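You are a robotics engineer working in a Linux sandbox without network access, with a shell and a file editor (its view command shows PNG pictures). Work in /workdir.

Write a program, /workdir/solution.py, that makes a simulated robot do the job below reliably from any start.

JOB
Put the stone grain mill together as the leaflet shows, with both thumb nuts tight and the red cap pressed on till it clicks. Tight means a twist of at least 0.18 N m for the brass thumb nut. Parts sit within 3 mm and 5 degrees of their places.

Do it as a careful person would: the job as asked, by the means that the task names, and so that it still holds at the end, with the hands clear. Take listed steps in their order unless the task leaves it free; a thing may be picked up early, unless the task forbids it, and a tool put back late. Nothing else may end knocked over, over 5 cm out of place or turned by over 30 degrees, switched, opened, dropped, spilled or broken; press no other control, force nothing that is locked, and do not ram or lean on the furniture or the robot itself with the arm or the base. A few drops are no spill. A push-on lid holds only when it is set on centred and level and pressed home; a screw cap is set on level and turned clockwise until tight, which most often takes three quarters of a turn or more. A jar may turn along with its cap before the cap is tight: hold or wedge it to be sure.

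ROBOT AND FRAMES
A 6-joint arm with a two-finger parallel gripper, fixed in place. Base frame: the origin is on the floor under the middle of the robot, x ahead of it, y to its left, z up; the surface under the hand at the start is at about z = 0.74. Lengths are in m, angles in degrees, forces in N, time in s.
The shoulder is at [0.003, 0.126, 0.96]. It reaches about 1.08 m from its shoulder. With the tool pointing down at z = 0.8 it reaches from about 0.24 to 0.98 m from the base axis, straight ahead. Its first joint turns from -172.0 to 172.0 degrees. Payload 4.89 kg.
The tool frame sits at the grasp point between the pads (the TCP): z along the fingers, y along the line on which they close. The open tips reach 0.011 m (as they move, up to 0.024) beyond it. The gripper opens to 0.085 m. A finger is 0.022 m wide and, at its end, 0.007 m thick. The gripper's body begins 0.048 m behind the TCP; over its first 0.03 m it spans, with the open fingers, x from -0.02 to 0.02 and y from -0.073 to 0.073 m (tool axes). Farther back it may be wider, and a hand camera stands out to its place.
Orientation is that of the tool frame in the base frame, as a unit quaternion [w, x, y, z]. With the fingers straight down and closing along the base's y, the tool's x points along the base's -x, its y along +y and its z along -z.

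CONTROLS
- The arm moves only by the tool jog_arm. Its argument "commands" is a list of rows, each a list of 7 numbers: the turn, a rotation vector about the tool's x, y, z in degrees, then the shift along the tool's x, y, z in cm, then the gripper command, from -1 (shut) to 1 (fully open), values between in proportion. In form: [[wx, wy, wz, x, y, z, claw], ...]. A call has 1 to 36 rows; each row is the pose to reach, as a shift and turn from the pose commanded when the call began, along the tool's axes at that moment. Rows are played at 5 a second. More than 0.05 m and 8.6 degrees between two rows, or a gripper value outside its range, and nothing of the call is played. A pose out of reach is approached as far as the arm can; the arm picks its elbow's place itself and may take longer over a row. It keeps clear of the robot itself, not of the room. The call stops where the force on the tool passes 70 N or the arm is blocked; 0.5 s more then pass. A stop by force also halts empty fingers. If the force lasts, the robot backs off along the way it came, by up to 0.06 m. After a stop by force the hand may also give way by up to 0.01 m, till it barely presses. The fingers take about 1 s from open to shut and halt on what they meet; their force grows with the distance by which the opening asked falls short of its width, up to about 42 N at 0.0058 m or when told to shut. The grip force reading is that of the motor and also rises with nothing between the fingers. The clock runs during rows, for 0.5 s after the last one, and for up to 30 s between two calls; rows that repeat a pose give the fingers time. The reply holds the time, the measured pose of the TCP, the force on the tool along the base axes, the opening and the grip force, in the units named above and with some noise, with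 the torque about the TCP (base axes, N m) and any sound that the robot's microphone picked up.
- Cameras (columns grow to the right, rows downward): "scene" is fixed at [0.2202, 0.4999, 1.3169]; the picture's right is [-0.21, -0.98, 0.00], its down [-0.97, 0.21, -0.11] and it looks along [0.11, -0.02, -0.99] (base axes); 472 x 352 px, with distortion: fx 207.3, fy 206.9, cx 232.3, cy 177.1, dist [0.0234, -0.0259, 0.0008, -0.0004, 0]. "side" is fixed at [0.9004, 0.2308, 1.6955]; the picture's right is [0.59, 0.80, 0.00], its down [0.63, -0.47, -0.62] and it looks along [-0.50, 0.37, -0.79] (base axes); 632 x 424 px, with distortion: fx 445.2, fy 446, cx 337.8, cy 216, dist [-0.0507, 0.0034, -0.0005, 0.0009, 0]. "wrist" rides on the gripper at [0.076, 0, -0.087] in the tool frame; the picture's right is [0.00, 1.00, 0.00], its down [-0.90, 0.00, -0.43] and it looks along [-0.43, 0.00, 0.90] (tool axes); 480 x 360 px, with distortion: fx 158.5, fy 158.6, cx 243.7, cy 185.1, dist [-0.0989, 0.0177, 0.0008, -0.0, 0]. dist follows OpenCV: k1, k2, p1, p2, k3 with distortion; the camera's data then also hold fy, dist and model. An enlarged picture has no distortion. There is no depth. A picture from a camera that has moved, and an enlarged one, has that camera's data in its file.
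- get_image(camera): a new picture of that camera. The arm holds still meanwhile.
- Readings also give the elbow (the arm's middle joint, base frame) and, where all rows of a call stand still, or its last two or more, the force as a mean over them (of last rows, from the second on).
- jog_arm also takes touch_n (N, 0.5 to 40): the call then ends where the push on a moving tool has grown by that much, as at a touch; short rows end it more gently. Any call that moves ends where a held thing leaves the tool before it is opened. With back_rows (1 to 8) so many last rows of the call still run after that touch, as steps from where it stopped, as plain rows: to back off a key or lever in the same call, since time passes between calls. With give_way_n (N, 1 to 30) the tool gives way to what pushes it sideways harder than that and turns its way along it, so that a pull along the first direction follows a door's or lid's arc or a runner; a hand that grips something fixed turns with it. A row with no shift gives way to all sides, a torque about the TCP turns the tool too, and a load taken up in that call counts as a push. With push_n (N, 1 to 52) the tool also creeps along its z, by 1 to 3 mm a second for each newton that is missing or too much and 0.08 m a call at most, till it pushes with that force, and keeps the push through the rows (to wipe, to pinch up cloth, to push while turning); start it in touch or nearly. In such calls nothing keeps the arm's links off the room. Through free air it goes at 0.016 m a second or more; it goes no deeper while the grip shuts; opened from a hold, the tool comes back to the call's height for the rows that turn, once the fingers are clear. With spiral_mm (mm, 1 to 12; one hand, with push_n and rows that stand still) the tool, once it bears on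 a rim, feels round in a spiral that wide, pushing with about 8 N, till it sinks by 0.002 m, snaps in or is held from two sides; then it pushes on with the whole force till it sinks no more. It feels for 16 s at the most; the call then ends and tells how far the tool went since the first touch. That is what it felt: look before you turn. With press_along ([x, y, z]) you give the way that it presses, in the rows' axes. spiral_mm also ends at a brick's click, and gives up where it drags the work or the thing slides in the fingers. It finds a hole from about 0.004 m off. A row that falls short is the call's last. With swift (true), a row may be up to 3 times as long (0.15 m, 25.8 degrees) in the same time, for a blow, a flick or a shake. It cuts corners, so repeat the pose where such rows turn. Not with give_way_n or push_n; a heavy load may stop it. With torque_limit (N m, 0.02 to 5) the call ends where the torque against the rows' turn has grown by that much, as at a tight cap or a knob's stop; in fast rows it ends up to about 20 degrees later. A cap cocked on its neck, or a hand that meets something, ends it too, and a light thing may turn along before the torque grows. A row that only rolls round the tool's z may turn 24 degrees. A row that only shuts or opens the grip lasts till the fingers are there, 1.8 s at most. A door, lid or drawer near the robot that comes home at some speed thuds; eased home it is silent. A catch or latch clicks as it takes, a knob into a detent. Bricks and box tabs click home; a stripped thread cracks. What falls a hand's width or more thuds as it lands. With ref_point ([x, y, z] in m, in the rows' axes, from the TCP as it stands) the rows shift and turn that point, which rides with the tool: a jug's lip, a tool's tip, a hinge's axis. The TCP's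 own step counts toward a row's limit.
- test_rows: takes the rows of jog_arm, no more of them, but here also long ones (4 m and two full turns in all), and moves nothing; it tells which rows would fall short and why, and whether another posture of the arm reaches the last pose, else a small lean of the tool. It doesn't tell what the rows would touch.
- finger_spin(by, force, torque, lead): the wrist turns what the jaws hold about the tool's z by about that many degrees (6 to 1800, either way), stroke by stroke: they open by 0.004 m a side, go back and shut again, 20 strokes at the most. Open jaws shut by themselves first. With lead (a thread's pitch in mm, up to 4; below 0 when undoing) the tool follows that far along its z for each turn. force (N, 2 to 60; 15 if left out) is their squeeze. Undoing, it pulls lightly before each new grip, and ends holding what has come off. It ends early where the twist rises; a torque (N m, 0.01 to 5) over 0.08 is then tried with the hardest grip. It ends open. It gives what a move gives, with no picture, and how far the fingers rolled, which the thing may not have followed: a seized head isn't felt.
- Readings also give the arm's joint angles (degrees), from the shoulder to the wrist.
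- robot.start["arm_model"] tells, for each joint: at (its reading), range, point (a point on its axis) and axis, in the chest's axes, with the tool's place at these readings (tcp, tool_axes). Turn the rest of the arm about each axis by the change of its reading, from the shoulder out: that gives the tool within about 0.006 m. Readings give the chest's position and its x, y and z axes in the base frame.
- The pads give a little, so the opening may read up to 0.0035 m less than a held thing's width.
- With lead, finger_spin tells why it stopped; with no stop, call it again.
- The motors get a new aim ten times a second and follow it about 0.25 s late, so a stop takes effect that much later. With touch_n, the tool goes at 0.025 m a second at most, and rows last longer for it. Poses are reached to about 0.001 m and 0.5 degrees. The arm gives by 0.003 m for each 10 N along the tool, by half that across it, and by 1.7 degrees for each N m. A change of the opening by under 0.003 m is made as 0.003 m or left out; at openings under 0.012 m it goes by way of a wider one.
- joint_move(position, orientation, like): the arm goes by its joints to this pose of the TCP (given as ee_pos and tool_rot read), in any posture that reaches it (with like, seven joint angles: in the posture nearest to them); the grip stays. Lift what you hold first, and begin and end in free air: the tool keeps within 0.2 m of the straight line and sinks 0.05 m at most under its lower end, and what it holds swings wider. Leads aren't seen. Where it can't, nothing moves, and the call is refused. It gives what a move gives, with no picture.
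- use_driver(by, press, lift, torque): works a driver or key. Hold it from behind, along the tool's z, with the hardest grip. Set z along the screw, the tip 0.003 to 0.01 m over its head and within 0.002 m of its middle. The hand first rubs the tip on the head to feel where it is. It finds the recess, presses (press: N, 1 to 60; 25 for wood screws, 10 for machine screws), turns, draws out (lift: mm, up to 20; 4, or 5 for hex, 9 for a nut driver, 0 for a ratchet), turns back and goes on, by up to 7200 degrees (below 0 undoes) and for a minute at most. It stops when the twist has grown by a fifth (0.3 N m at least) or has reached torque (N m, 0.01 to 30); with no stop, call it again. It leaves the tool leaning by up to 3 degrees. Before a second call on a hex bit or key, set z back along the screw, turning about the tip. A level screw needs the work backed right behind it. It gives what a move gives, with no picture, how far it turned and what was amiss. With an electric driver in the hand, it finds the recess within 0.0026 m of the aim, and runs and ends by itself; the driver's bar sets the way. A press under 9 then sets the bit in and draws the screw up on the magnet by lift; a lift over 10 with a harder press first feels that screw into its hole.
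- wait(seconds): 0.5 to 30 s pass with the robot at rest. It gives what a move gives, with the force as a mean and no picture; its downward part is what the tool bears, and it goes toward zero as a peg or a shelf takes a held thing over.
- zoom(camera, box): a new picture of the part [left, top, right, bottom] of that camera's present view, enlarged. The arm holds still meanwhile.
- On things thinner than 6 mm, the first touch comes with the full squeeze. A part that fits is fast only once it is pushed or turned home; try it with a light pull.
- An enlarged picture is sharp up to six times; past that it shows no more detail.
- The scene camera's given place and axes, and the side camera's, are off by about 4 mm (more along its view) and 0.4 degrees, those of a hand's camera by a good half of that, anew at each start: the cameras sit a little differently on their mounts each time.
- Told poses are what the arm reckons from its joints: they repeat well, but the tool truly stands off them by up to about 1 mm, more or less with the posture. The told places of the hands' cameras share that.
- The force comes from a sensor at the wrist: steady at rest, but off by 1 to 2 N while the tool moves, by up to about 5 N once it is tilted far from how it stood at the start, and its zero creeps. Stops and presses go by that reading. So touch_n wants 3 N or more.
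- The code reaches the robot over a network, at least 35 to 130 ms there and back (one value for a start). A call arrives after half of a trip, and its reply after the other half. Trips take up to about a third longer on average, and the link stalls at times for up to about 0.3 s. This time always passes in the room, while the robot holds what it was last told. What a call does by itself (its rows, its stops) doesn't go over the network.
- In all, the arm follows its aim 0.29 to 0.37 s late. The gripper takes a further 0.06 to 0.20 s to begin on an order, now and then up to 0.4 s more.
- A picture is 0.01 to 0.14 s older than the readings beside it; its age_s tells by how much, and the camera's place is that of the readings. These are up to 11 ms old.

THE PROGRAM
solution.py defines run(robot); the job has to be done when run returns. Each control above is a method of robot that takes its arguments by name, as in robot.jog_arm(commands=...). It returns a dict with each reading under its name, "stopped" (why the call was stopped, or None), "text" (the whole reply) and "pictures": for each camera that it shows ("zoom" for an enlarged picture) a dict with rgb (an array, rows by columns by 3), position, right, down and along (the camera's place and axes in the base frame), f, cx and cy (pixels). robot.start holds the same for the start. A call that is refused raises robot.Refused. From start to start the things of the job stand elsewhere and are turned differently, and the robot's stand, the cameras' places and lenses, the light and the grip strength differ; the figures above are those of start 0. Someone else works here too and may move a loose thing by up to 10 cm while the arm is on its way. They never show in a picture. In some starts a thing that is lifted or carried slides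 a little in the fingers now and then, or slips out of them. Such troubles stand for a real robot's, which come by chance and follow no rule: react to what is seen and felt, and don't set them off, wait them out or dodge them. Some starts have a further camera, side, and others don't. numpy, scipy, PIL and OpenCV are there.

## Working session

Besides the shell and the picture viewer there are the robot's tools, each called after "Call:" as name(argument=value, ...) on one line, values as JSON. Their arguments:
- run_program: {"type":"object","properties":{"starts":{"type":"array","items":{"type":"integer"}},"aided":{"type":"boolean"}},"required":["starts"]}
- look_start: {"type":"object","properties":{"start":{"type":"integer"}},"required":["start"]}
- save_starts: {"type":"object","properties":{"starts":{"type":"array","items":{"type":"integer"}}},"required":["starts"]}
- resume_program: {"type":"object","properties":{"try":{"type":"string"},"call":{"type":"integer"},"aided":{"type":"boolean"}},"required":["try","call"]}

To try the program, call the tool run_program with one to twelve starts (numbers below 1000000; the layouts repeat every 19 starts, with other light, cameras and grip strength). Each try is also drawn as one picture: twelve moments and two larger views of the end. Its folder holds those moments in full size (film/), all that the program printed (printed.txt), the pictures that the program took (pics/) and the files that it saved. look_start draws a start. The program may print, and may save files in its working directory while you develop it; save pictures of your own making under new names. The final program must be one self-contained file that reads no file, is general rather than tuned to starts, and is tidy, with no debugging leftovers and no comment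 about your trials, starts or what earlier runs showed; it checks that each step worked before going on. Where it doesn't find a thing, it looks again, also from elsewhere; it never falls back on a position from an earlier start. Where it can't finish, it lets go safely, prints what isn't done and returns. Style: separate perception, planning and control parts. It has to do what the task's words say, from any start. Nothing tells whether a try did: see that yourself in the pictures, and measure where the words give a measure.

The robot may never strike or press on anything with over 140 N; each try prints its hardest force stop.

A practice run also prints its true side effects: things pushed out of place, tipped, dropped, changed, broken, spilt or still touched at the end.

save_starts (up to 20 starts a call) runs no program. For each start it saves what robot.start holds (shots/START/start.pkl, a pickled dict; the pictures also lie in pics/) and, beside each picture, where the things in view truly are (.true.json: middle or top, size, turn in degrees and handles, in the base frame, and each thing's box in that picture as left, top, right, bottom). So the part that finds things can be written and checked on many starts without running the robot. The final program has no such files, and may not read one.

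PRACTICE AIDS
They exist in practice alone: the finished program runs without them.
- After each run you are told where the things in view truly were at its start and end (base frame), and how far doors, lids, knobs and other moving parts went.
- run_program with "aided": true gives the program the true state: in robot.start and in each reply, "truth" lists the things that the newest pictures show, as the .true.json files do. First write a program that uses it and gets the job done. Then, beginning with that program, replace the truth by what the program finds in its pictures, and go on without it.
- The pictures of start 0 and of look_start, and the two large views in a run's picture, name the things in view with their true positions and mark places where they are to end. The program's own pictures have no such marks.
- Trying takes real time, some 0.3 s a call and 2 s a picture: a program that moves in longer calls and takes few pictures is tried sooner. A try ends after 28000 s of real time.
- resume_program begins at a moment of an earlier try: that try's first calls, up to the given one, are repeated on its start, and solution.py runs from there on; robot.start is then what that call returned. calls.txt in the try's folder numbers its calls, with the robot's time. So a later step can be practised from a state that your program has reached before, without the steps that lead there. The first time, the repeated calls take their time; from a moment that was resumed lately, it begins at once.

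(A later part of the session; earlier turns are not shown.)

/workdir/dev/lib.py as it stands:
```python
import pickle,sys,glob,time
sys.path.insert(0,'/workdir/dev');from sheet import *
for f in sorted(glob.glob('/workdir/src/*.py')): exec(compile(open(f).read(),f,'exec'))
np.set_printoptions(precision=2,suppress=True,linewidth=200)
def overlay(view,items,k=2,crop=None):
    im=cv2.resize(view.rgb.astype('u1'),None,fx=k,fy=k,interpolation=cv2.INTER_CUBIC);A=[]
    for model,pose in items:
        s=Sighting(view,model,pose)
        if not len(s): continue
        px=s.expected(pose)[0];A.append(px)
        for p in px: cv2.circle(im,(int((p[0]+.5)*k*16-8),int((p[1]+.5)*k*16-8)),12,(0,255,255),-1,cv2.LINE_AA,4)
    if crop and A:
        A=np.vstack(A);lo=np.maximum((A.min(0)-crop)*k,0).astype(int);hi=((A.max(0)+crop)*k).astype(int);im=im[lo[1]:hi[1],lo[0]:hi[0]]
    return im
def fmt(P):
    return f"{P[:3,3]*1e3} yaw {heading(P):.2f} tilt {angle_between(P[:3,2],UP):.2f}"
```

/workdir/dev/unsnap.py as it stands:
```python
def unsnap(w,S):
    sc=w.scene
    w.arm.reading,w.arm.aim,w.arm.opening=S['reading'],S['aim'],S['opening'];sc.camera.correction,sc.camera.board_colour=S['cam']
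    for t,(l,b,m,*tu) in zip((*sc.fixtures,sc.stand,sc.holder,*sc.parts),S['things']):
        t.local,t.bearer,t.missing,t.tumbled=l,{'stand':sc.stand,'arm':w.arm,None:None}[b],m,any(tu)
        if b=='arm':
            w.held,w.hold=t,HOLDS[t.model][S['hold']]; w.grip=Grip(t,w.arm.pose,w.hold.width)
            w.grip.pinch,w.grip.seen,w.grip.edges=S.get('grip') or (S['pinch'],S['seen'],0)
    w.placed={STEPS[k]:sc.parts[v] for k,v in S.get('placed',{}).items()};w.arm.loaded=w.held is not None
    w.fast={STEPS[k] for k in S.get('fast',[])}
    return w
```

View /workdir/m1.png

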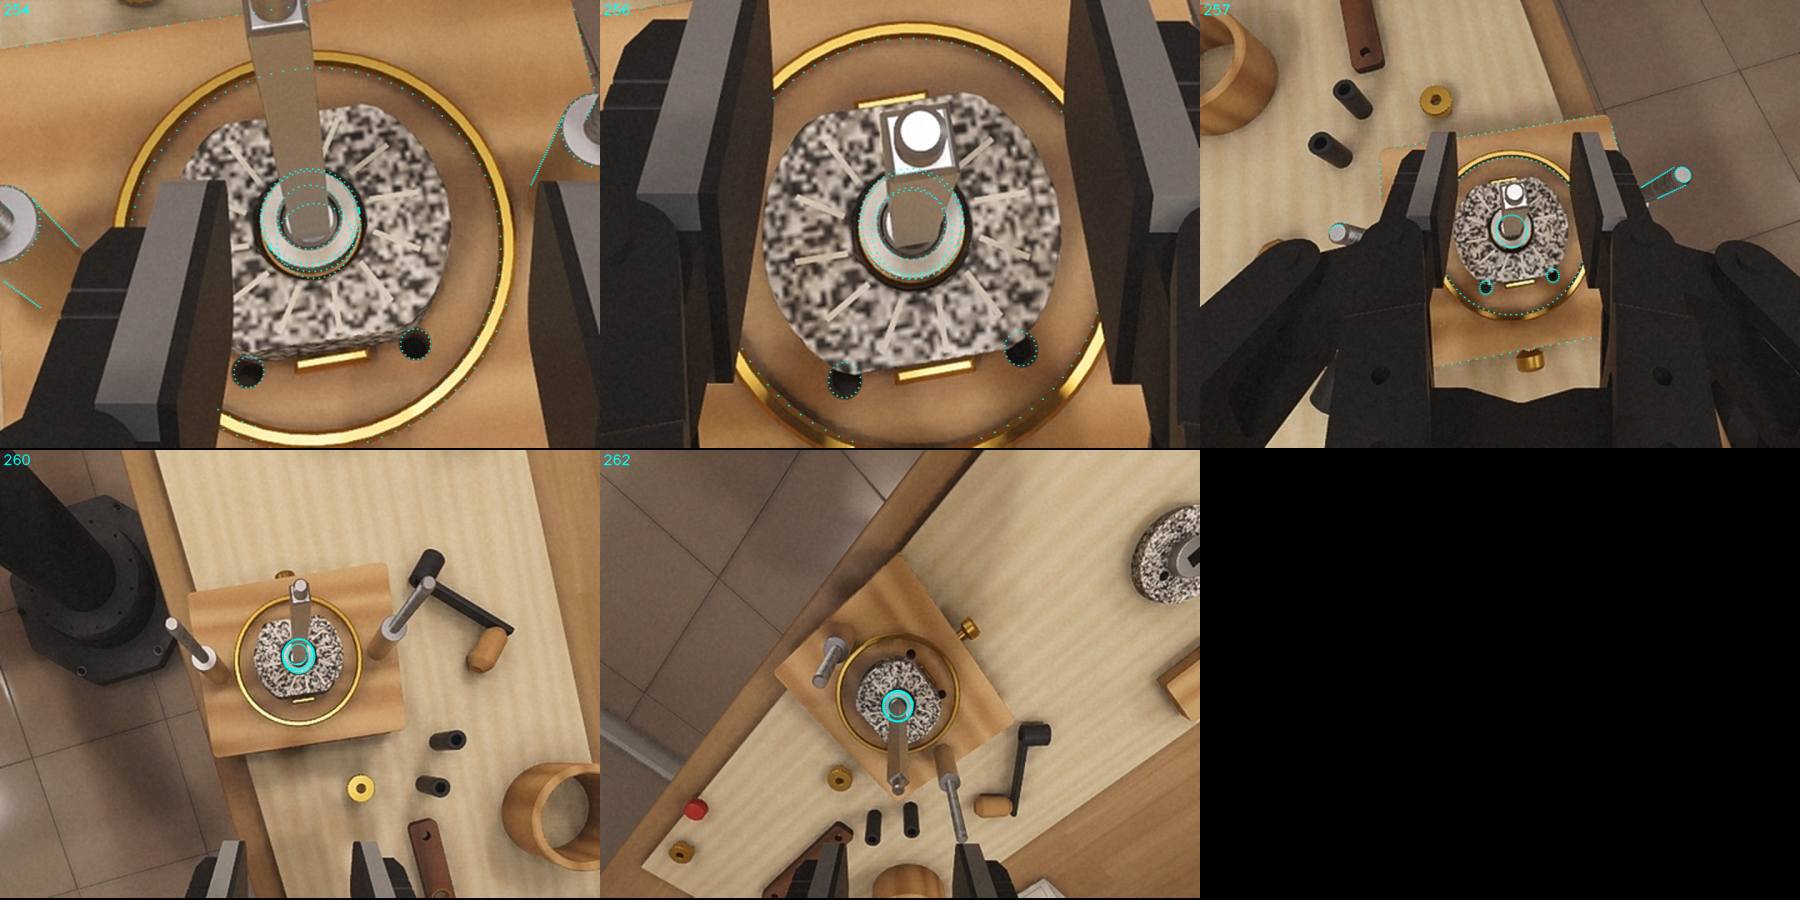

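```bash
cd /workdir; for p in "flour catcher" "bronze bush" "bed stone" spindle "white ring" "runner stone" casing hopper sleeve "bridge bar" "thumb nut" crank "red cap"; do echo "== $p"; for s in 57 62 66 67 68 70 75; do grep -A1 "INSPECT $p" runs/026_start$s/log.txt | tail -2 | tr '\n' ' ' | sed -E 's/ +/ /g; s/INSPECT [a-z ]*//; s/TRUE [a-z -]*/T /; s/\| stand.*//' ; echo; done; done | cut -c1-130
```

```text
== flour catcher
 [-0.46 0.49 -1.84 -1.02 0.43 -0.62] T [ -1.2 -34.1 26. ] foot 8 yaw 0.0 tilt 0 
 [ 0.85 1.86 1.79 0.64 -0.01 -0.83] T [ 0. -33. 26.] foot 8 yaw 0.0 tilt 0 
 [-0.38 -0.1 -0.14 -0.22 0.35 0.28] T [ -0.1 -35.1 26. ] foot 8 yaw 0.0 tilt 0 
 [-0.02 -1.11 -1.61 -3.1 -0.38 -0.19] T [ 0.1 -33.2 26. ] foot 8 yaw 0.0 tilt 0 
 [ 1.12 0.68 -0.91 -0.67 -0.57 -0.43] T [ 0.2 -34. 26. ] foot 8 yaw 0.0 tilt 0 
 [ 0.38 0.38 -2.37 -2.01 1.14 -1. ] T [ -0.2 -34. 26. ] foot 8 yaw 0.0 tilt 0 
 [-0.25 -0.04 -0.49 0.01 0.06 -0.11] T [ -0.3 -35.5 26. ] foot 8 yaw 0.0 tilt 0 
== bronze bush
 [-0.15 -0.46 -0.38 -0.06 0.11 0.01] T [ 0. 0. 61.] foot 48 yaw -289.0 tilt 0 
 [ 0.55 0.45 -0.49 0.09 -0.07 0.63] T [ 0. 0. 61.] foot 48 yaw -35.0 tilt 0 
 [ 0.49 0.76 0.68 -0.37 -0.31 -0.26] T [ 0.1 1. 61. ] foot 48 yaw 234.0 tilt 0 
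 [-0.26 0.48 -0.52 -0.02 -0.04 -0.28] T [-0.1 1. 61. ] foot 48 yaw -172.0 tilt 0 
 [-0.34 0.3 -0.39 0.01 0.18 0.82] T [-0. 1. 61.] foot 48 yaw -234.0 tilt 0 
 [-0.48 0.07 0.06 0.06 0.23 -0.43] T [ 0. 0. 61.] foot 48 yaw 84.0 tilt 0 
 [-0.72 -0.07 0.34 -0.02 0.21 0.04] T [ 0. 0. 61.] foot 48 yaw 112.0 tilt 0 
== bed stone
 [-0.69 -0.07 -1.23 0.18 0.18 -0.05] T [-1. -0.1 72. ] foot 62 yaw -180.0 tilt 0 
 [ 0.25 0.61 -0.47 -0.34 -0.91 -0.47] T [ 0. 1. 72.] foot 62 yaw -1.0 tilt 0 
 [-0.31 0.24 -0.64 -0.24 0.01 -0.32] T [ 0.1 1. 72. ] foot 62 yaw 180.0 tilt 0 
 [ 0.96 0.61 -0.84 0.14 -0.05 0.32] T [ 0.9 1.1 72. ] foot 62 yaw 1.0 tilt 0 
 [ 0.06 -0.3 -0.3 0.16 0.28 -0.52] T [ 0. 0. 72.] foot 62 yaw -1.0 tilt 0 
 [ 0.14 0.48 -0.8 -0.34 0.45 0.12] T [ 0. 1. 72.] foot 62 yaw 1.0 tilt 0 
 [ 0.69 -0.34 -0.81 0.16 -0.03 0.25] T [ 0.9 -0.4 72. ] foot 62 yaw 1.0 tilt 0 
== spindle
 [-0.45 -0.45 -0.35 -0.1 0.07 0.47] T [ -1. -0.1 138. ] foot 54 yaw -180.0 tilt 0 
 [-0.1 0.05 -0.2 -0. -0.08 -0.19] T [ 0. 0. 138.] foot 54 yaw 0.0 tilt 0 
 [-0.26 -0.79 -0.66 -0.27 -0.02 -0.53] T [ -0. 0. 138.] foot 54 yaw 90.0 tilt 0 
 [ 0.43 0.72 0.05 0.16 -0.01 0.45] T [ 0.9 1.1 138. ] foot 54 yaw 0.0 tilt 0 
 [ 0.26 0.6 0.24 -0. 0.12 -0.2 ] T [ -0. 1. 138.] foot 54 yaw -180.0 tilt 0 
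 [-0.46 0.49 0.11 -0.02 0.2 0.1 ] T [ 0. 1. 138.] foot 54 yaw 181.0 tilt 0 
 [-0.14 0.13 -0.81 0.12 -0.01 0.24] T [ -0.4 -0.9 138. ] foot 54 yaw 1.0 tilt 0 
== white ring
 [-0.03 0.07 0.22 1.19 1.4 -0.58] T [ 0. 0. 78.] foot 74 yaw -353.0 tilt 0 
 [ 0.75 0.29 -0.22 1.06 -0.35 0.54] T [ 0. 0. 78.] foot 74 yaw 19.0 tilt 0 
 [ 0.2 0.07 -0.92 1.06 -1.38 0.09] T [-0. 0. 78.] foot 74 yaw 213.0 tilt 0 
 [ 0.99 0.05 -0.08 -0.99 -1.52 -0.25] T [ 0.9 1.1 78. ] foot 74 yaw 39.0 tilt 0 
 [ 0.52 0.48 -0.46 -0.42 0.01 0.65] T [ 1. 1. 78.] foot 74 yaw -125.0 tilt 0 
 [-0.02 1.3 0.31 -0.96 -0.61 0.93] T [ 0. 1. 78.] foot 74 yaw 289.0 tilt 0 
 [-0.42 -0.85 -0.08 1.95 0.02 -0.97] T [-0.4 -0.9 78. ] foot 74 yaw 153.0 tilt 0 
== runner stone
 [-1.11 -0.41 -0.62 -0.28 0. -0.26] T [-1. -0.1 99. ] foot 83 yaw -180.0 tilt 0 
 [ 0.08 -0.5 -1.09 0.17 0.06 -1.85] T [ 0. -1. 99.] foot 83 yaw -2.0 tilt 0 
 [ 0.1 1.12 -0.55 -0.15 0.25 -1.98] T [ 1.1 0.9 99. ] foot 83 yaw 179.0 tilt 0 
 [ 0.09 -0.34 -0.13 0.28 0.07 -1.09] T [ 0. 0. 99.] foot 83 yaw -1.0 tilt 0 
 [-0.24 0.63 -0.69 0.18 0.04 0.07] T [-0. 1. 99.] foot 83 yaw -180.0 tilt 0 
 [-1.04 0.92 -0.88 -0.16 -0.04 1.33] T [-1. 1. 99.] foot 83 yaw 182.0 tilt 0 
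 [-0.47 -1. -0.67 0.28 0.17 -0.42] T [-0.4 -0.9 99. ] foot 83 yaw -180.0 tilt 0 
== casing
 [-1.49 -0.78 0.16 -0.15 0.49 0.6 ] T [-1. -0.1 91. ] foot 62 yaw -181.0 tilt 0 
 [ 0.15 0.75 -0.3 -0.02 -0.06 -0.01] T [ 0. 1. 91.] foot 62 yaw -125.0 tilt 0 
 [ 0.26 1.45 0.04 0.32 -0.52 -0.63] T [ 0.1 1. 91. ] foot 62 yaw 97.0 tilt 0 
 [ 0.01 -1.48 -0.07 -0.85 -0.22 -0.35] T [ 0. 0. 91.] foot 62 yaw 25.0 tilt 0 
 [ 0.06 1.02 -0.56 0.28 0.04 0.48] T [-0. 1. 91.] foot 62 yaw -283.0 tilt 0 
 [-1.37 -0.72 -0.59 0.32 0.05 0.74] T [-1. -1. 91.] foot 62 yaw 270.0 tilt 0 
 [ 0.88 -1.3 -0.08 -0.39 -0.26 0.9 ] T [ 0.6 -1.3 91. ] foot 62 yaw -29.0 tilt 0 
== hopper
 [-2.1 -0.82 -0.03 -0.09 -0.17 0.27] T [ -2. -0.1 140. ] foot 114 yaw -264.0 tilt 0 
 [0.75 1.31 0.15 0.06 0.01 0.68] T [ 1. 1. 140.] foot 114 yaw -177.0 tilt 0 
 [-0.36 1.71 0.03 -0.02 -0.05 -0.1 ] T [ -0.8 2.1 140. ] foot 114 yaw -26.0 tilt 0 
 [ 0.69 0.16 -0.27 0. -0.08 -0.87] T [ 1. 0.1 140. ] foot 114 yaw -41.0 tilt 0 
 [-0.99 0.65 -0.17 0.14 0.06 0.76] T [ -1. 1. 140.] foot 114 yaw -5.0 tilt 0 
 [-1.92 -1.18 -0.34 0.18 -0.03 -0.22] T [ -2.1 -1.9 140. ] foot 114 yaw 258.0 tilt 0 
 [-0.79 -0.41 -0.68 0.01 0.09 -0.34] T [ -0.4 -0.9 140. ] foot 114 yaw 7.0 tilt 0 
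== sleeve
 [ 0.46 -0.31 -0.17 0.19 0.14 -0.7 ] T [-67.1 -0.5 147. ] foot 122 yaw -104.0 tilt 0 
 [-0.13 0.02 -0.72 -0.06 0.25 -0.1 ] T [-68. 0. 147.] foot 122 yaw -3.0 tilt 0 
 [-0.26 0.51 -0.19 0.22 -0.26 0.45] T [-68.3 -0.1 147. ] foot 122 yaw 29.0 tilt 0 
 [ 0.6 0.28 -0.39 -0.13 -0.27 0.91] T [-67.6 0.8 147. ] foot 122 yaw 92.0 tilt 0 
 [-0.73 -0.19 -0.15 -0.13 0.08 0.15] T [-69.1 0.6 147. ] foot 122 yaw -276.0 tilt 0 
 [-0.2 0.42 -0.24 0.03 0.16 0.03] T [-68. 0.4 147. ] foot 122 yaw 112.0 tilt 0 
 [-0.21 -0.22 -0.12 -0.03 -0.1 0.42] T [-68.2 -0.5 147. ] foot 122 yaw -103.0 tilt 0 
== bridge bar
 [-0.21 -0.52 0.4 0.33 -0.12 0. ] T [ -1. -0.1 178. ] foot 172 yaw 0.0 tilt 0 
 [ 0.16 0.61 -0.24 -0.25 -0.28 -0.1 ] T [ 0. 1. 178.] foot 172 yaw 0.0 tilt 0 
 [ 0.52 -0.31 0.69 -0.24 -0.02 -0.28] T [ -0. 0. 178.] foot 172 yaw 0.0 tilt 0 
 [ 0.64 -0.23 0.05 0.23 -0.26 -0.45] T [ 1. 0.1 178. ] foot 172 yaw 180.0 tilt 0 
 [-0.61 0.11 0.15 -0.05 -0.1 0.12] T [ -1. -0. 178.] foot 172 yaw -180.0 tilt 0 
 [-0.52 0.04 0.19 -0.11 -0.21 0.28] T [ -1. 0. 178.] foot 172 yaw 181.0 tilt 0 
 [-0.12 0.24 -0.16 -0.37 0.07 0.28] T [ 0. 0. 178.] foot 172 yaw 1.0 tilt 0 
== thumb nut
 [-0.18 -0.01 -0.26 0.43 0.26 0.55] T [-68.1 0.4 191. ] foot 184 yaw -52.0 tilt 0 
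 [-0.33 0.05 0.26 -0.09 0.68 0.15] T [-68. 0. 191.] foot 184 yaw -21.0 tilt 0 
 [-0.31 0.2 -0.3 0.01 1.04 0.39] T [-68.3 -0.1 191. ] foot 184 yaw 259.0 tilt 0 
 [-0.03 -0.04 -0.36 -0.19 0.59 0.03] T [-67.5 -0.2 191. ] foot 184 yaw -34.0 tilt 0 
 [-0.06 0.18 -0.03 0.71 0.27 0.14] T [-68.1 0.6 191. ] foot 184 yaw -169.0 tilt 0 
 [ 0.07 0.03 -0.01 0.33 -0.43 0.21] T [-68.1 -0.6 191. ] foot 184 yaw 225.0 tilt 0 
 [-0.19 0.13 0.33 -0.02 0.77 -0.21] T [-67.2 -0.9 191. ] foot 184 yaw 73.0 tilt 0 
== crank
 [-0.12 -0.12 -0.38 -0.36 1.96 -0.12] T [ 46. 0.4 217. ] foot 181 yaw 0.0 tilt 2 
 [ 0.11 0.82 0.55 -0.17 2.6 -2.02] T [ 47. -1. 217.] foot 180 yaw -2.0 tilt 2 
 [-0.54 -0.55 0.77 0.1 2.21 -1.09] T [ 47.1 -1.1 217. ] foot 180 yaw -1.0 tilt 2 
 [ 0.16 0.19 0.33 0.32 2.07 -1.32] T [ 47.4 -0.2 217. ] foot 180 yaw -1.0 tilt 2 
 [-1. 0.17 -0.01 -0.45 1.5 0.06] T [ 45. 1.6 218. ] foot 181 yaw 0.0 tilt 2 


== red cap
 [ 0.19 -0.8 -0.33 0.15 0.08 -0.07] T [ 0.1 -1. 221. ] foot 213 yaw -238.0 tilt 0 
 [ 1.03 0.75 -0.86 -0.24 0.55 0.33] T [ 1. 1. 221.] foot 213 yaw -165.0 tilt 1 
 [ 0.78 0.05 -0.62 0.34 0.7 -0.45] T [ 1. -0.1 221. ] foot 213 yaw -89.0 tilt 0 
 [ 0.78 0.22 -0.38 -0.05 0.49 0.44] T [ 1. 0.1 221. ] foot 213 yaw 90.0 tilt 0 
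 [ 0.06 0.08 0.05 0.29 -0.27 0.9 ] T [ 0. 0. 221.] foot 213 yaw -333.0 tilt 0 
```

```bash
cd /workdir; awk '/^do \[.flour/{p=1} /^do \[.bronze/{p=0} p' runs/026_start67/log.txt | cut -c1-170; python3 dev/dbg.py 026_start67 128-163
```

```text
do ['flour catcher'] #31 t=64
shift_stand [] #31 t=64
    see stand #35 e0.74 p0.84 s1.08 d[-0.03  0.11  0.17 -0.05  0.04 -0.03]
    review stand e0.76 p0.84 s0.51
find_missing ['stand'] #45
   stand found [482.95 697.52  98.9 ] yaw -6.9 tilt 0.1 cpu 2 [([0.483, 0.697, 0.851], 0)]
pick ['sleeve'] #53 t=138
    see sleeve #59 e0.69 p0.72 s1.34 d[-0.17  0.39  0.13  0.11 -0.23 -6.36]
    review stand e0.77 p0.84 s0.33
    see sleeve #66 e0.51 p0.54 s1.21 d[ 0.75  0.13 -1.45 -0.24  0.7  -0.1 ]
    in hand  d [ 0.01 -0.    0.03  0.14  0.08  0.02] true-believed [ 0.19 -0.4   0.38] tilt 0/0.4
  held sleeve hold 0 w 16.8 lean -0 F [ 0.51  0.21 -0.14]
set_down [] #67 t=168
    see sleeve #71 e0.56 p0.52 s1.23 d[ 1.79 -0.03 -3.34 -0.36  1.09  0.07]
    in hand  d [ 0.01 -0.    0.03 -0.2  -0.05 -0.01] true-believed [-0.14 -0.39  0.25] tilt 0/0.2
  trim err [-0.23 -0.31  0.18] [-0.13  0.05 -0.31]
    #74 jog_ar [5] touch at[-238.2  -182.49   -0.53] F=[-0.12 -1.33  6.86] T=[-0.02  0.1   0.01] w=16.8 
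  LOWER sleeve gap -0.0 in stand [-238.2  -182.49   -0.53] yaw 82.2 tilt 0.1 F [-0.12 -1.33  6.86]
    see stand #82 e0.80 p0.85 s0.64 d[0.28 0.16 0.36 0.02 0.01 0.03]
pick ['flour catcher'] #82 t=192
    see flour catcher #86 e0.71 p0.56 s0.83 d[-0.06  0.36 -0.22  0.1  -0.04 -0.08]
    see flour catcher #94 e0.67 p0.48 s0.77 d[-0.13  1.19 -0.51  0.22  0.24  0.48]
    in hand  d [-0.31 -0.06  0.2  -0.08 -0.37 -0.5 ] true-believed [ 0.99  0.41 -0.41] tilt 0/0.2
  held flour catcher hold 0 w 68.0 lean -8 F [ 0.55 -0.04 -0.11]
place ['flour catcher'] #95 t=210
    review stand e0.74 p0.78 s0.08
    see flour catcher #98 e0.56 p0.56 s0.77 d[-0.08  0.46 -0.38  0.09 -0.08  0.01]
    in hand  d [-0.09  0.09  0.13 -0.03 -0.11  0.03] true-believed [ 1.04  0.4  -0.55] tilt 0/0.2
  trim err [-0.54  0.3  -0.32] [-0.04 -0.08  0.1 ]
    #106 jog_ar [3] touch at[ -0.06 -93.82   9.  ] F=[ 0.6 -0.4 -0.3] T=[0.01 0.14 0.02] w=68.0 
!!! SETBACK the flour catcher doesn't go in #106
do ['flour catcher'] #108 t=237
    see stand #115 e0.74 p0.76 s0.51 d[-0.19  0.    0.47  0.08 -0.02 -0.06]
place ['flour catcher'] #115 t=254
    review stand e0.57 p0.78 s0.10
    see flour catcher #118 e0.56 p0.56 s0.77 d[ 0.    0.43 -0.34 -0.04 -0.14  0.03]
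    in hand  d [-0.09 -0.01  0.09  0.12  0.05  0.01] true-believed [ 0.66 -0.03  0.03] tilt 1/0.5
  trim err [-0.23  0.49  0.5 ] [-0.27  0.37  0.15]
inspect ['flour catcher'] #128 t=282
    see stand #133 e0.80 p0.77 s0.50 d[ 0.1  -0.55  0.57 -0.01 -0.06 -0.11]
    see flour catcher #133 e0.65 p0.29 s0.53 d[-0.07  0.18 -0.72  0.89  0.16  0.37]
  INSPECT flour catcher [ -0.18 -37.06  -0.58   0.89   0.16   0.51]
  TRUE flour catcher [  0.7 -71.4  26. ] foot 8 yaw 0.0 tilt 0 | stand [0.483, 0.697, 0.851] -7.0
push_drawer ['flour catcher'] #133 t=286
inspect ['flour catcher'] #139 t=302
    see stand #144 e0.71 p0.71 s0.29 d[-0.04  0.44  0.38 -0.01 -0.03  0.17]
    see flour catcher #144 e0.62 p0.38 s0.23 d[-0.73  1.08 -2.03 -2.02 -1.33  1.07]
    improved flour catcher e0.65 p0.39 s0.23 d[ 0.16  0.29 -1.54 -1.59 -0.06 -0.28]
!!! SETBACK the flour catcher isn't seen in its place #144
do ['flour catcher'] #145 t=308
inspect ['flour catcher'] #145 t=308
    see stand #150 e0.69 p0.76 s0.42 d[ 0.17 -0.01  0.43  0.02 -0.02 -0.06]
    see flour catcher #150 e0.64 p0.48 s0.20 d[ 0.65  2.09 -3.54 -0.78 -0.12 -0.28]
!!! SETBACK the flour catcher isn't seen in its place #150
do ['flour catcher'] #151 t=314
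inspect ['flour catcher'] #151 t=314
    see stand #156 e0.74 p0.83 s0.46 d[-0.02  0.1   0.27 -0.01 -0.   -0.01]
    see flour catcher #156 e0.55 p0.48 s0.24 d[ 1.06  1.01 -1.01 -0.82  2.35 -1.31]
    improved flour catcher e0.62 p0.49 s0.24 d[-0.61  0.34 -2.37 -2.   -2.36  1.17]
!!! SETBACK the flour catcher isn't seen in its place #156
do ['flour catcher'] #157 t=320
inspect ['flour catcher'] #157 t=320
    see stand #162 e0.75 p0.85 s0.68 d[-0.12 -0.04  0.49  0.01  0.01 -0.02]
    see flour catcher #162 e0.62 p0.52 s0.24 d[-0.17  0.04 -1.13 -3.1  -0.38 -0.19]
  INSPECT flour catcher [-0.02 -1.11 -1.61 -3.1  -0.38 -0.19]
  TRUE flour catcher [  0.1 -33.2  26. ] foot 8 yaw 0.0 tilt 0 | stand [0.483, 0.697, 0.851] -7.0
```

View /workdir/m1.png

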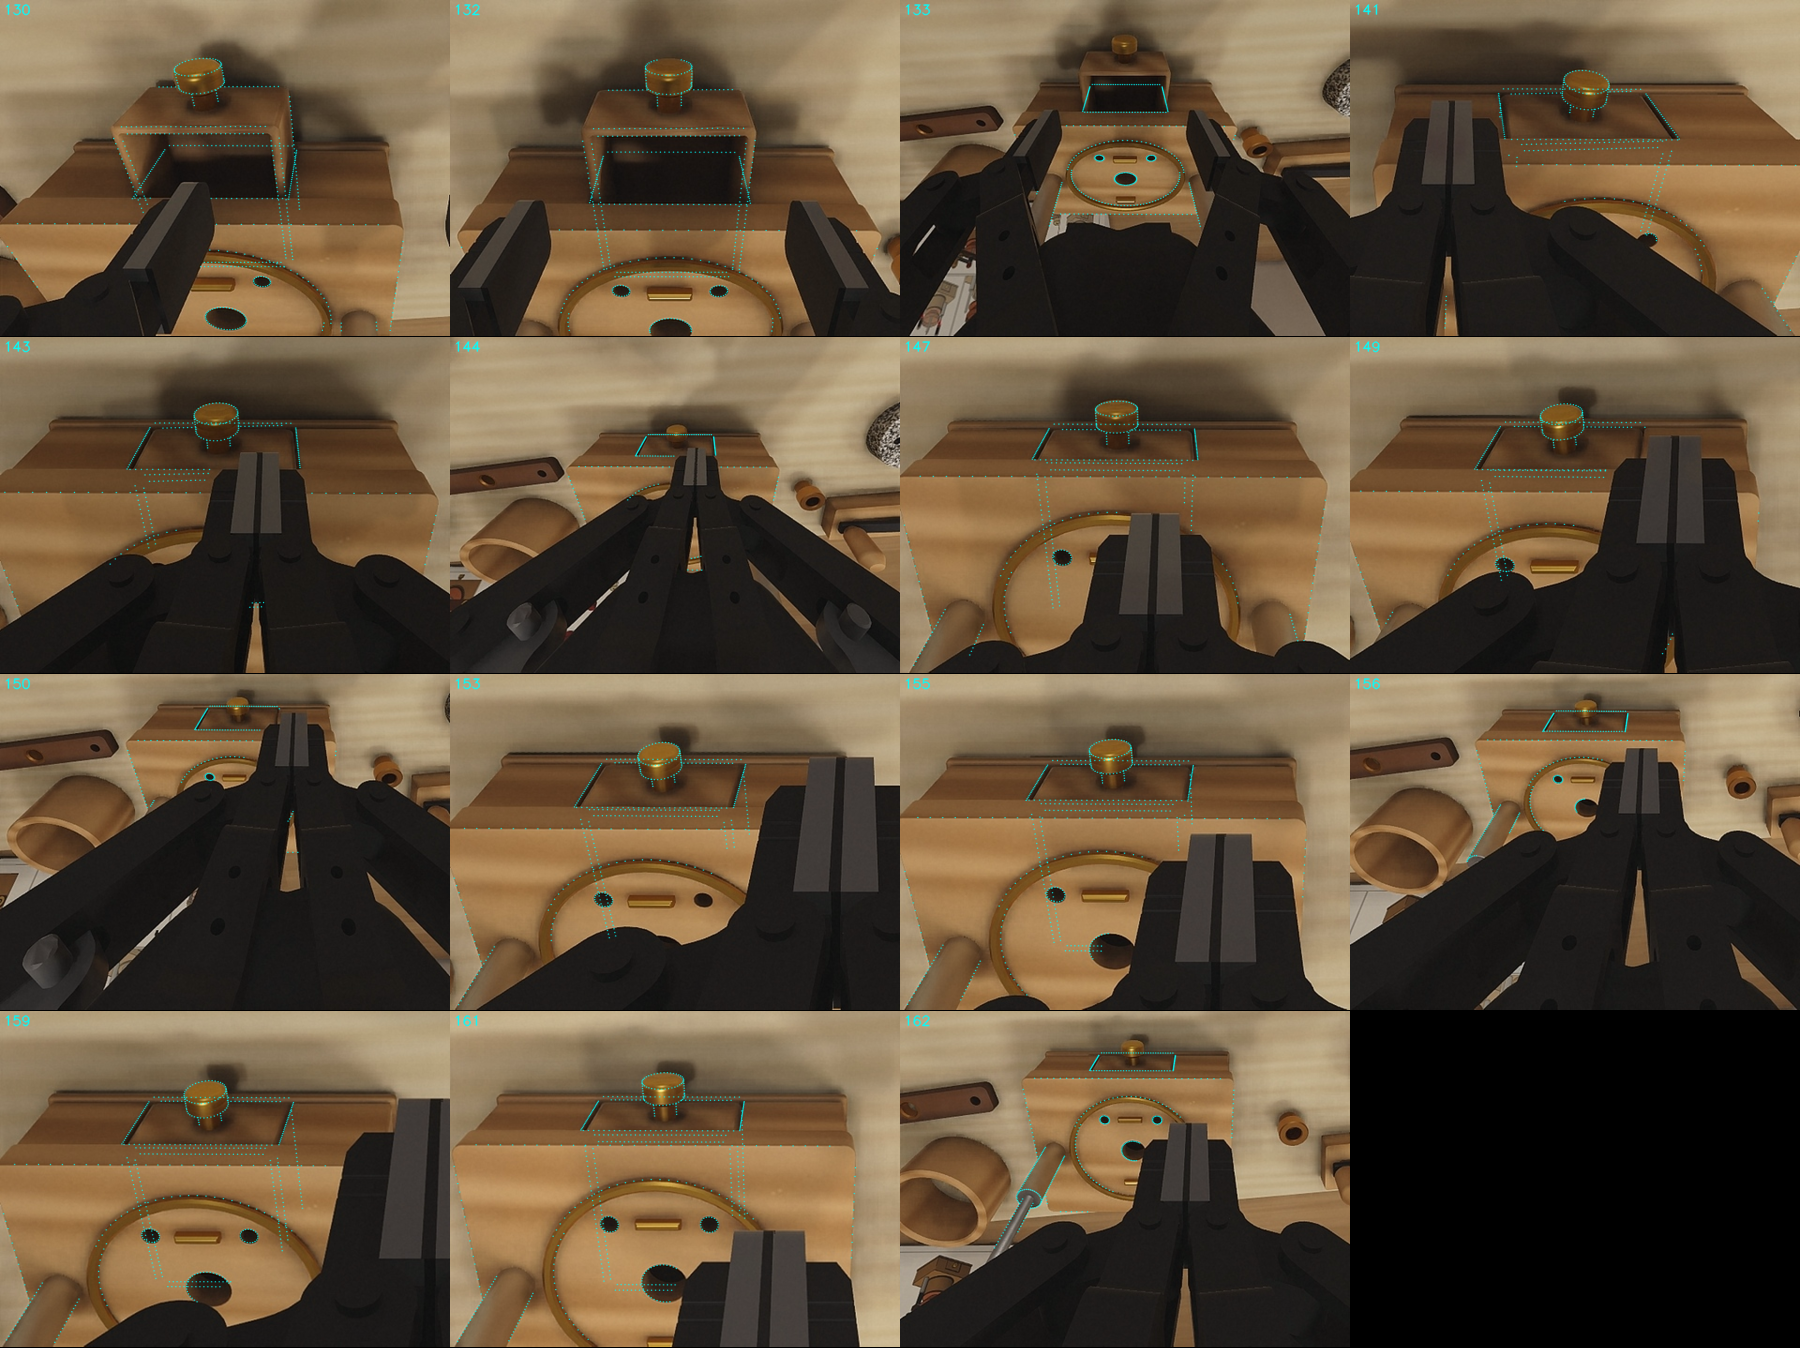

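```bash
cd /workdir; for s in 66 75 70; do echo ==== $s; awk '/^do \[.crank/{p=1} /^do \[.red/{p=0} p' runs/026_start$s/log.txt | grep -v "no way\|^do " | cut -c1-170; done; python3 dev/dbg.py 026_start75 610-670
```

```text
==== 66
    see stand #711 e0.67 p0.70 s0.21 d[-0.45 -0.23 -0.48  0.05  0.02  0.18]
    see spindle #711 e0.75 p0.70 s0.29 d[-0.52  0.35 -0.24  0.01  0.06  0.5 ]
pick ['crank'] #711 t=1613
    see crank #716 e0.70 p0.61 s0.87 d[-0.37 -0.75  0.58  0.35  0.42  0.23]
    review stand e0.60 p0.61 s0.19
    see crank #724 e0.63 p0.56 s0.49 d[0.31 0.18 0.93 0.12 0.27 0.03]
    in hand  d [ 0.23 -0.22 -0.26  0.09 -0.14  0.01] true-believed [-0.32 -0.27 -0.03] tilt 3/2.3
  held crank hold 0 w 16.0 lean 6 F [ 0.54 -0.46 -2.25]
place ['crank'] #725 t=1648
    review stand e0.65 p0.63 s0.15
    see crank #728 e0.59 p0.57 s0.50 d[ 1.68 -0.05 -3.45 -0.11  1.4  -0.04]
    in hand SLID d [ 1.49  0.04  3.85 -0.08 -0.96  0.02] true-believed [-1.13  0.59 -3.  ] tilt 4/0.9
  trim err [-0.25 -0.11 -0.26] [ 0.03  0.49 -0.01]
    #732 jog_ar [5] touch at[  0.84   0.64 214.24] F=[ 0.6 -1.6 -2. ] T=[ 0.08  0.1  -0.04] w=16.0 
    see crank #733 e0.56 p0.56 s0.50 d[-0.26 -0.    0.93  0.    1.01  0.02]
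    in hand  d [-0.01  0.05 -0.07  0.14  0.   -0.1 ] true-believed [-1.24  0.97 -2.52] tilt 3/0.5
    #735 jog_ar [5] touch at[  0.79   1.3  214.51] F=[ 0.6 -2.3 -2.3] T=[ 0.01  0.06 -0.03] w=16.0 
    #737 jog_ar [5] touch at[  2.04   0.68 205.21] F=[ 0.5 -1.7 -2.4] T=[-0.05  0.08 -0.05] w=16.0 
    see crank #738 e0.57 p0.56 s0.50 d[-0.11  0.09  0.54 -0.1   1.06 -0.19]
    in hand  d [-0.05 -0.07 -0.07  0.05 -0.19  0.07] true-believed [-1.44  1.2  -2.57] tilt 3/0.5
    #740 jog_ar [5] touch at[  1.65   1.44 206.47] F=[ 0. -2. -1.] T=[ 0.03  0.09 -0.05] w=16.0 
    #742 jog_ar [5] touch at[  2.53   1.15 187.57] F=[ 0.4 -0.5 -2.3] T=[ 0.02  0.04 -0.04] w=16.0 
    see crank #743 e0.55 p0.47 s0.48 d[-0.12  0.01  0.9  -0.13  0.79 -0.04]
    in hand  d [ 0.01  0.01 -0.09 -0.   -0.01 -0.02] true-believed [-1.05  1.63 -2.31] tilt 3/0.4
    #745 jog_ar [5] touch at[  2.56   0.96 186.89] F=[ 0.3 -0.9 -2.9] T=[ 0.05  0.06 -0.04] w=16.0 
    #747 jog_ar [5] touch at[  2.97   1.33 188.  ] F=[-0.1  0.  -3. ] T=[-0.03  0.02 -0.03] w=16.0 
    #749 jog_ar [5] touch at[  2.34   0.89 186.29] F=[ 0.  -0.5 -3.2] T=[-0.07  0.07 -0.02] w=16.0 
    #751 jog_ar [5] touch at[  2.38   0.84 184.52] F=[ 0.7 -1.  -0.3] T=[ 0.01  0.1  -0.04] w=16.0 
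  LOWER crank gap 0.4 in stand [  2.59   0.89 184.41] yaw -1.3 tilt 0.7 F [ 0.7 -1.  -0.3]
inspect ['crank'] #753 t=1691
    see stand #758 e0.68 p0.63 s0.31 d[-0.08  0.23 -0.14  0.02  0.   -0.01]
    see crank #758 e0.66 p0.59 s0.84 d[ 2.01 -0.03  2.75  0.03  2.72 -0.05]
!!! SETBACK the crank isn't seen in its place #758
find_missing ['crank'] #759
   crank found [353.25 658.88 220.65] yaw -86.5 tilt 2.0 cpu 45 [([0.352, 0.659, 0.974], 3)]
    see stand #772 e0.61 p0.56 s0.13 d[ 0.17  0.05  0.52 -0.   -0.01  0.19]
    see spindle #772 e0.81 p0.22 s0.17 d[ 0.13  0.68  0.05 -0.19  0.44  0.13]
pick ['crank'] #772 t=1754
    see crank #776 e0.66 p0.61 s0.91 d[ 0.11 -0.23  0.21  0.08  0.22  0.06]
    review stand e0.64 p0.65 s0.18
    see crank #785 e0.64 p0.42 s0.57 d[-0.79 -0.31  0.9  -0.1   1.11 -0.16]
    in hand  d [ 0.22 -0.29 -0.07 -0.02  1.03  0.12] true-believed [ 0.2  -0.06 -0.85] tilt 3/3.3
  held crank hold 0 w 16.0 lean 2 F [ 0.78 -0.2  -2.29]
place ['crank'] #786 t=1776
    review stand e0.68 p0.65 s0.18
    see crank #789 e0.70 p0.49 s0.57 d[-0.48  0.08  1.04 -0.1  -0.69 -0.09]
    in hand  d [ 0.01  0.09 -0.09  0.05 -0.41  0.1 ] true-believed [ 0.31 -0.57 -0.48] tilt 0/0.2
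  trim err [-0.2   0.24 -0.27] [ 0.16 -0.03  0.  ]
  LOWER crank gap -1.2 in stand [  1.14  -0.19 182.77] yaw -1.3 tilt 0.1 F [ 1.19 -0.69  0.6 ]
inspect ['crank'] #793 t=1788
    see stand #798 e0.65 p0.67 s0.25 d[ 0.09  0.15  0.15 -0.    0.01 -0.15]
    see crank #798 e0.64 p0.66 s0.90 d[ 0.78 -0.43 -0.99  0.07  2.21  0.21]
  INSPECT crank [-0.54 -0.55  0.77  0.1   2.21 -1.09]
  TRUE black crank [ 47.1  -1.1 217. ] foot 180 yaw -1.0 tilt 2 | stand [0.349, 0.706, 0.851] -85.0
==== 75
pick ['crank'] #582 t=1405
    see crank #587 e0.66 p0.74 s0.97 d[-0.27 -0.52  0.27  0.36 -0.06 -0.5 ]
    review stand e0.63 p0.66 s0.05
    see crank #596 e0.64 p0.65 s0.64 d[ 0.1   0.14  0.18 -0.64 -0.09 -0.59]
    in hand  d [ 0.06  0.15 -0.03 -0.18 -0.33  0.11] true-believed [ 0.59 -0.14  0.14] tilt 87/87.4
  held crank hold 5 w 6.4 lean -1 F [ 0.37  0.05 -1.28]
set_down [] #597 t=1433
    see crank #602 e0.69 p0.68 s0.64 d[-0.05  0.    0.08 -1.3   0.13 -0.7 ]
    in hand  d [-0.09  0.11 -0.   -0.47 -0.34 -0.13] true-believed [-0.14 -0.44  0.15] tilt 87/86.8
  trim err [-0.22  0.76  0.29] [-0.04  0.14  0.21]
    #607 jog_ar [5] touch at[-285.53   37.84   11.32] F=[ 0.1  0.4 -1. ] T=[ 0.01  0.05 -0.01] w=6.4 
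  LOWER crank gap -0.2 in stand [-285.53   37.84   11.32] yaw -22.7 tilt 87.4 F [ 0.1  0.4 -1. ]
pick ['crank'] #609 t=1458
    see crank #614 e0.73 p0.65 s0.91 d[ 0.12 -0.97 -0.59  0.02  0.47 -1.06]
    see crank #623 e0.67 p0.47 s0.74 d[ 0.03  0.36  0.24 -0.18 -0.25  0.12]
    in hand  d [ 0.02  0.11 -0.37  0.1   0.19  0.22] true-believed [-0.18 -0.35  0.53] tilt 87/87.2
  held crank hold 1 w 25.6 lean -42 F [-0.13  0.07 -1.77]
set_down [] #624 t=1486
    see holder #629 e0.82 p0.75 s0.50 d[ 0.17 -0.01 -0.33 -0.26 -0.06  0.06]
    see crank #632 e0.77 p0.50 s0.74 d[ 0.05 -0.23 -0.59  0.12  0.19  0.  ]
    in hand  d [-0.26 -0.19  0.17  0.01 -0.09 -0.12] true-believed [-0.62 -0.07 -0.48] tilt 0/0.5
  trim err [-0.29  0.04 -0.38] [ 0.19 -0.28  0.37]
  LOWER crank gap -0.9 in stand [-247.46  200.43    4.12] yaw 97.5 tilt 0.2 F [-0.58 -0.08  1.34]
    see stand #645 e0.75 p0.59 s0.22 d[-0.02  0.21  0.15  0.03  0.02 -0.09]
    see spindle #645 e0.72 p0.67 s0.31 d[ 0.29  0.17 -0.39 -0.06 -0.12  0.21]
pick ['crank'] #645 t=1524
    see crank #649 e0.18 p0.47 s0.93 d[  4.29  -2.37 -16.27  -1.4   -0.68  -0.58]
    improved crank e0.27 p0.52 s0.92 d[ 2.65 -1.94  2.06  3.16  3.57  1.38]
!!! SETBACK the crank isn't where it was #649
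find_missing ['crank'] #650
   crank found [ 73.85 822.16  34.6 ] yaw 122.3 tilt 0.3 cpu 12 [([0.074, 0.824, 0.778], 30)]
END real 1200 s, cpu 118, sim 1598 s, calls 678
==== 70
  SHORT 596 4 [-0.1  -0.16  5.7  -0.05 -0.25  0.11] t: 1462.8 | ee_pos: [0.3977, 0.5364, 1.3502] | tool_rot: [0.004, -0.27, 0.963, -0.001] | ft_force: [-0.2, -0.9, 1.6] |
  SHORT 597 4 [ 1.63 -0.54 13.59  0.03 -0.11  0.  ] t: 1463.7 | ee_pos: [0.3967, 0.5351, 1.3516] | tool_rot: [0.005, -0.27, 0.963, -0.001] | ft_force: [0.2, -0.6, 1.1] | 
END real 1170 s, cpu 114, sim 1464 s, calls 597
```

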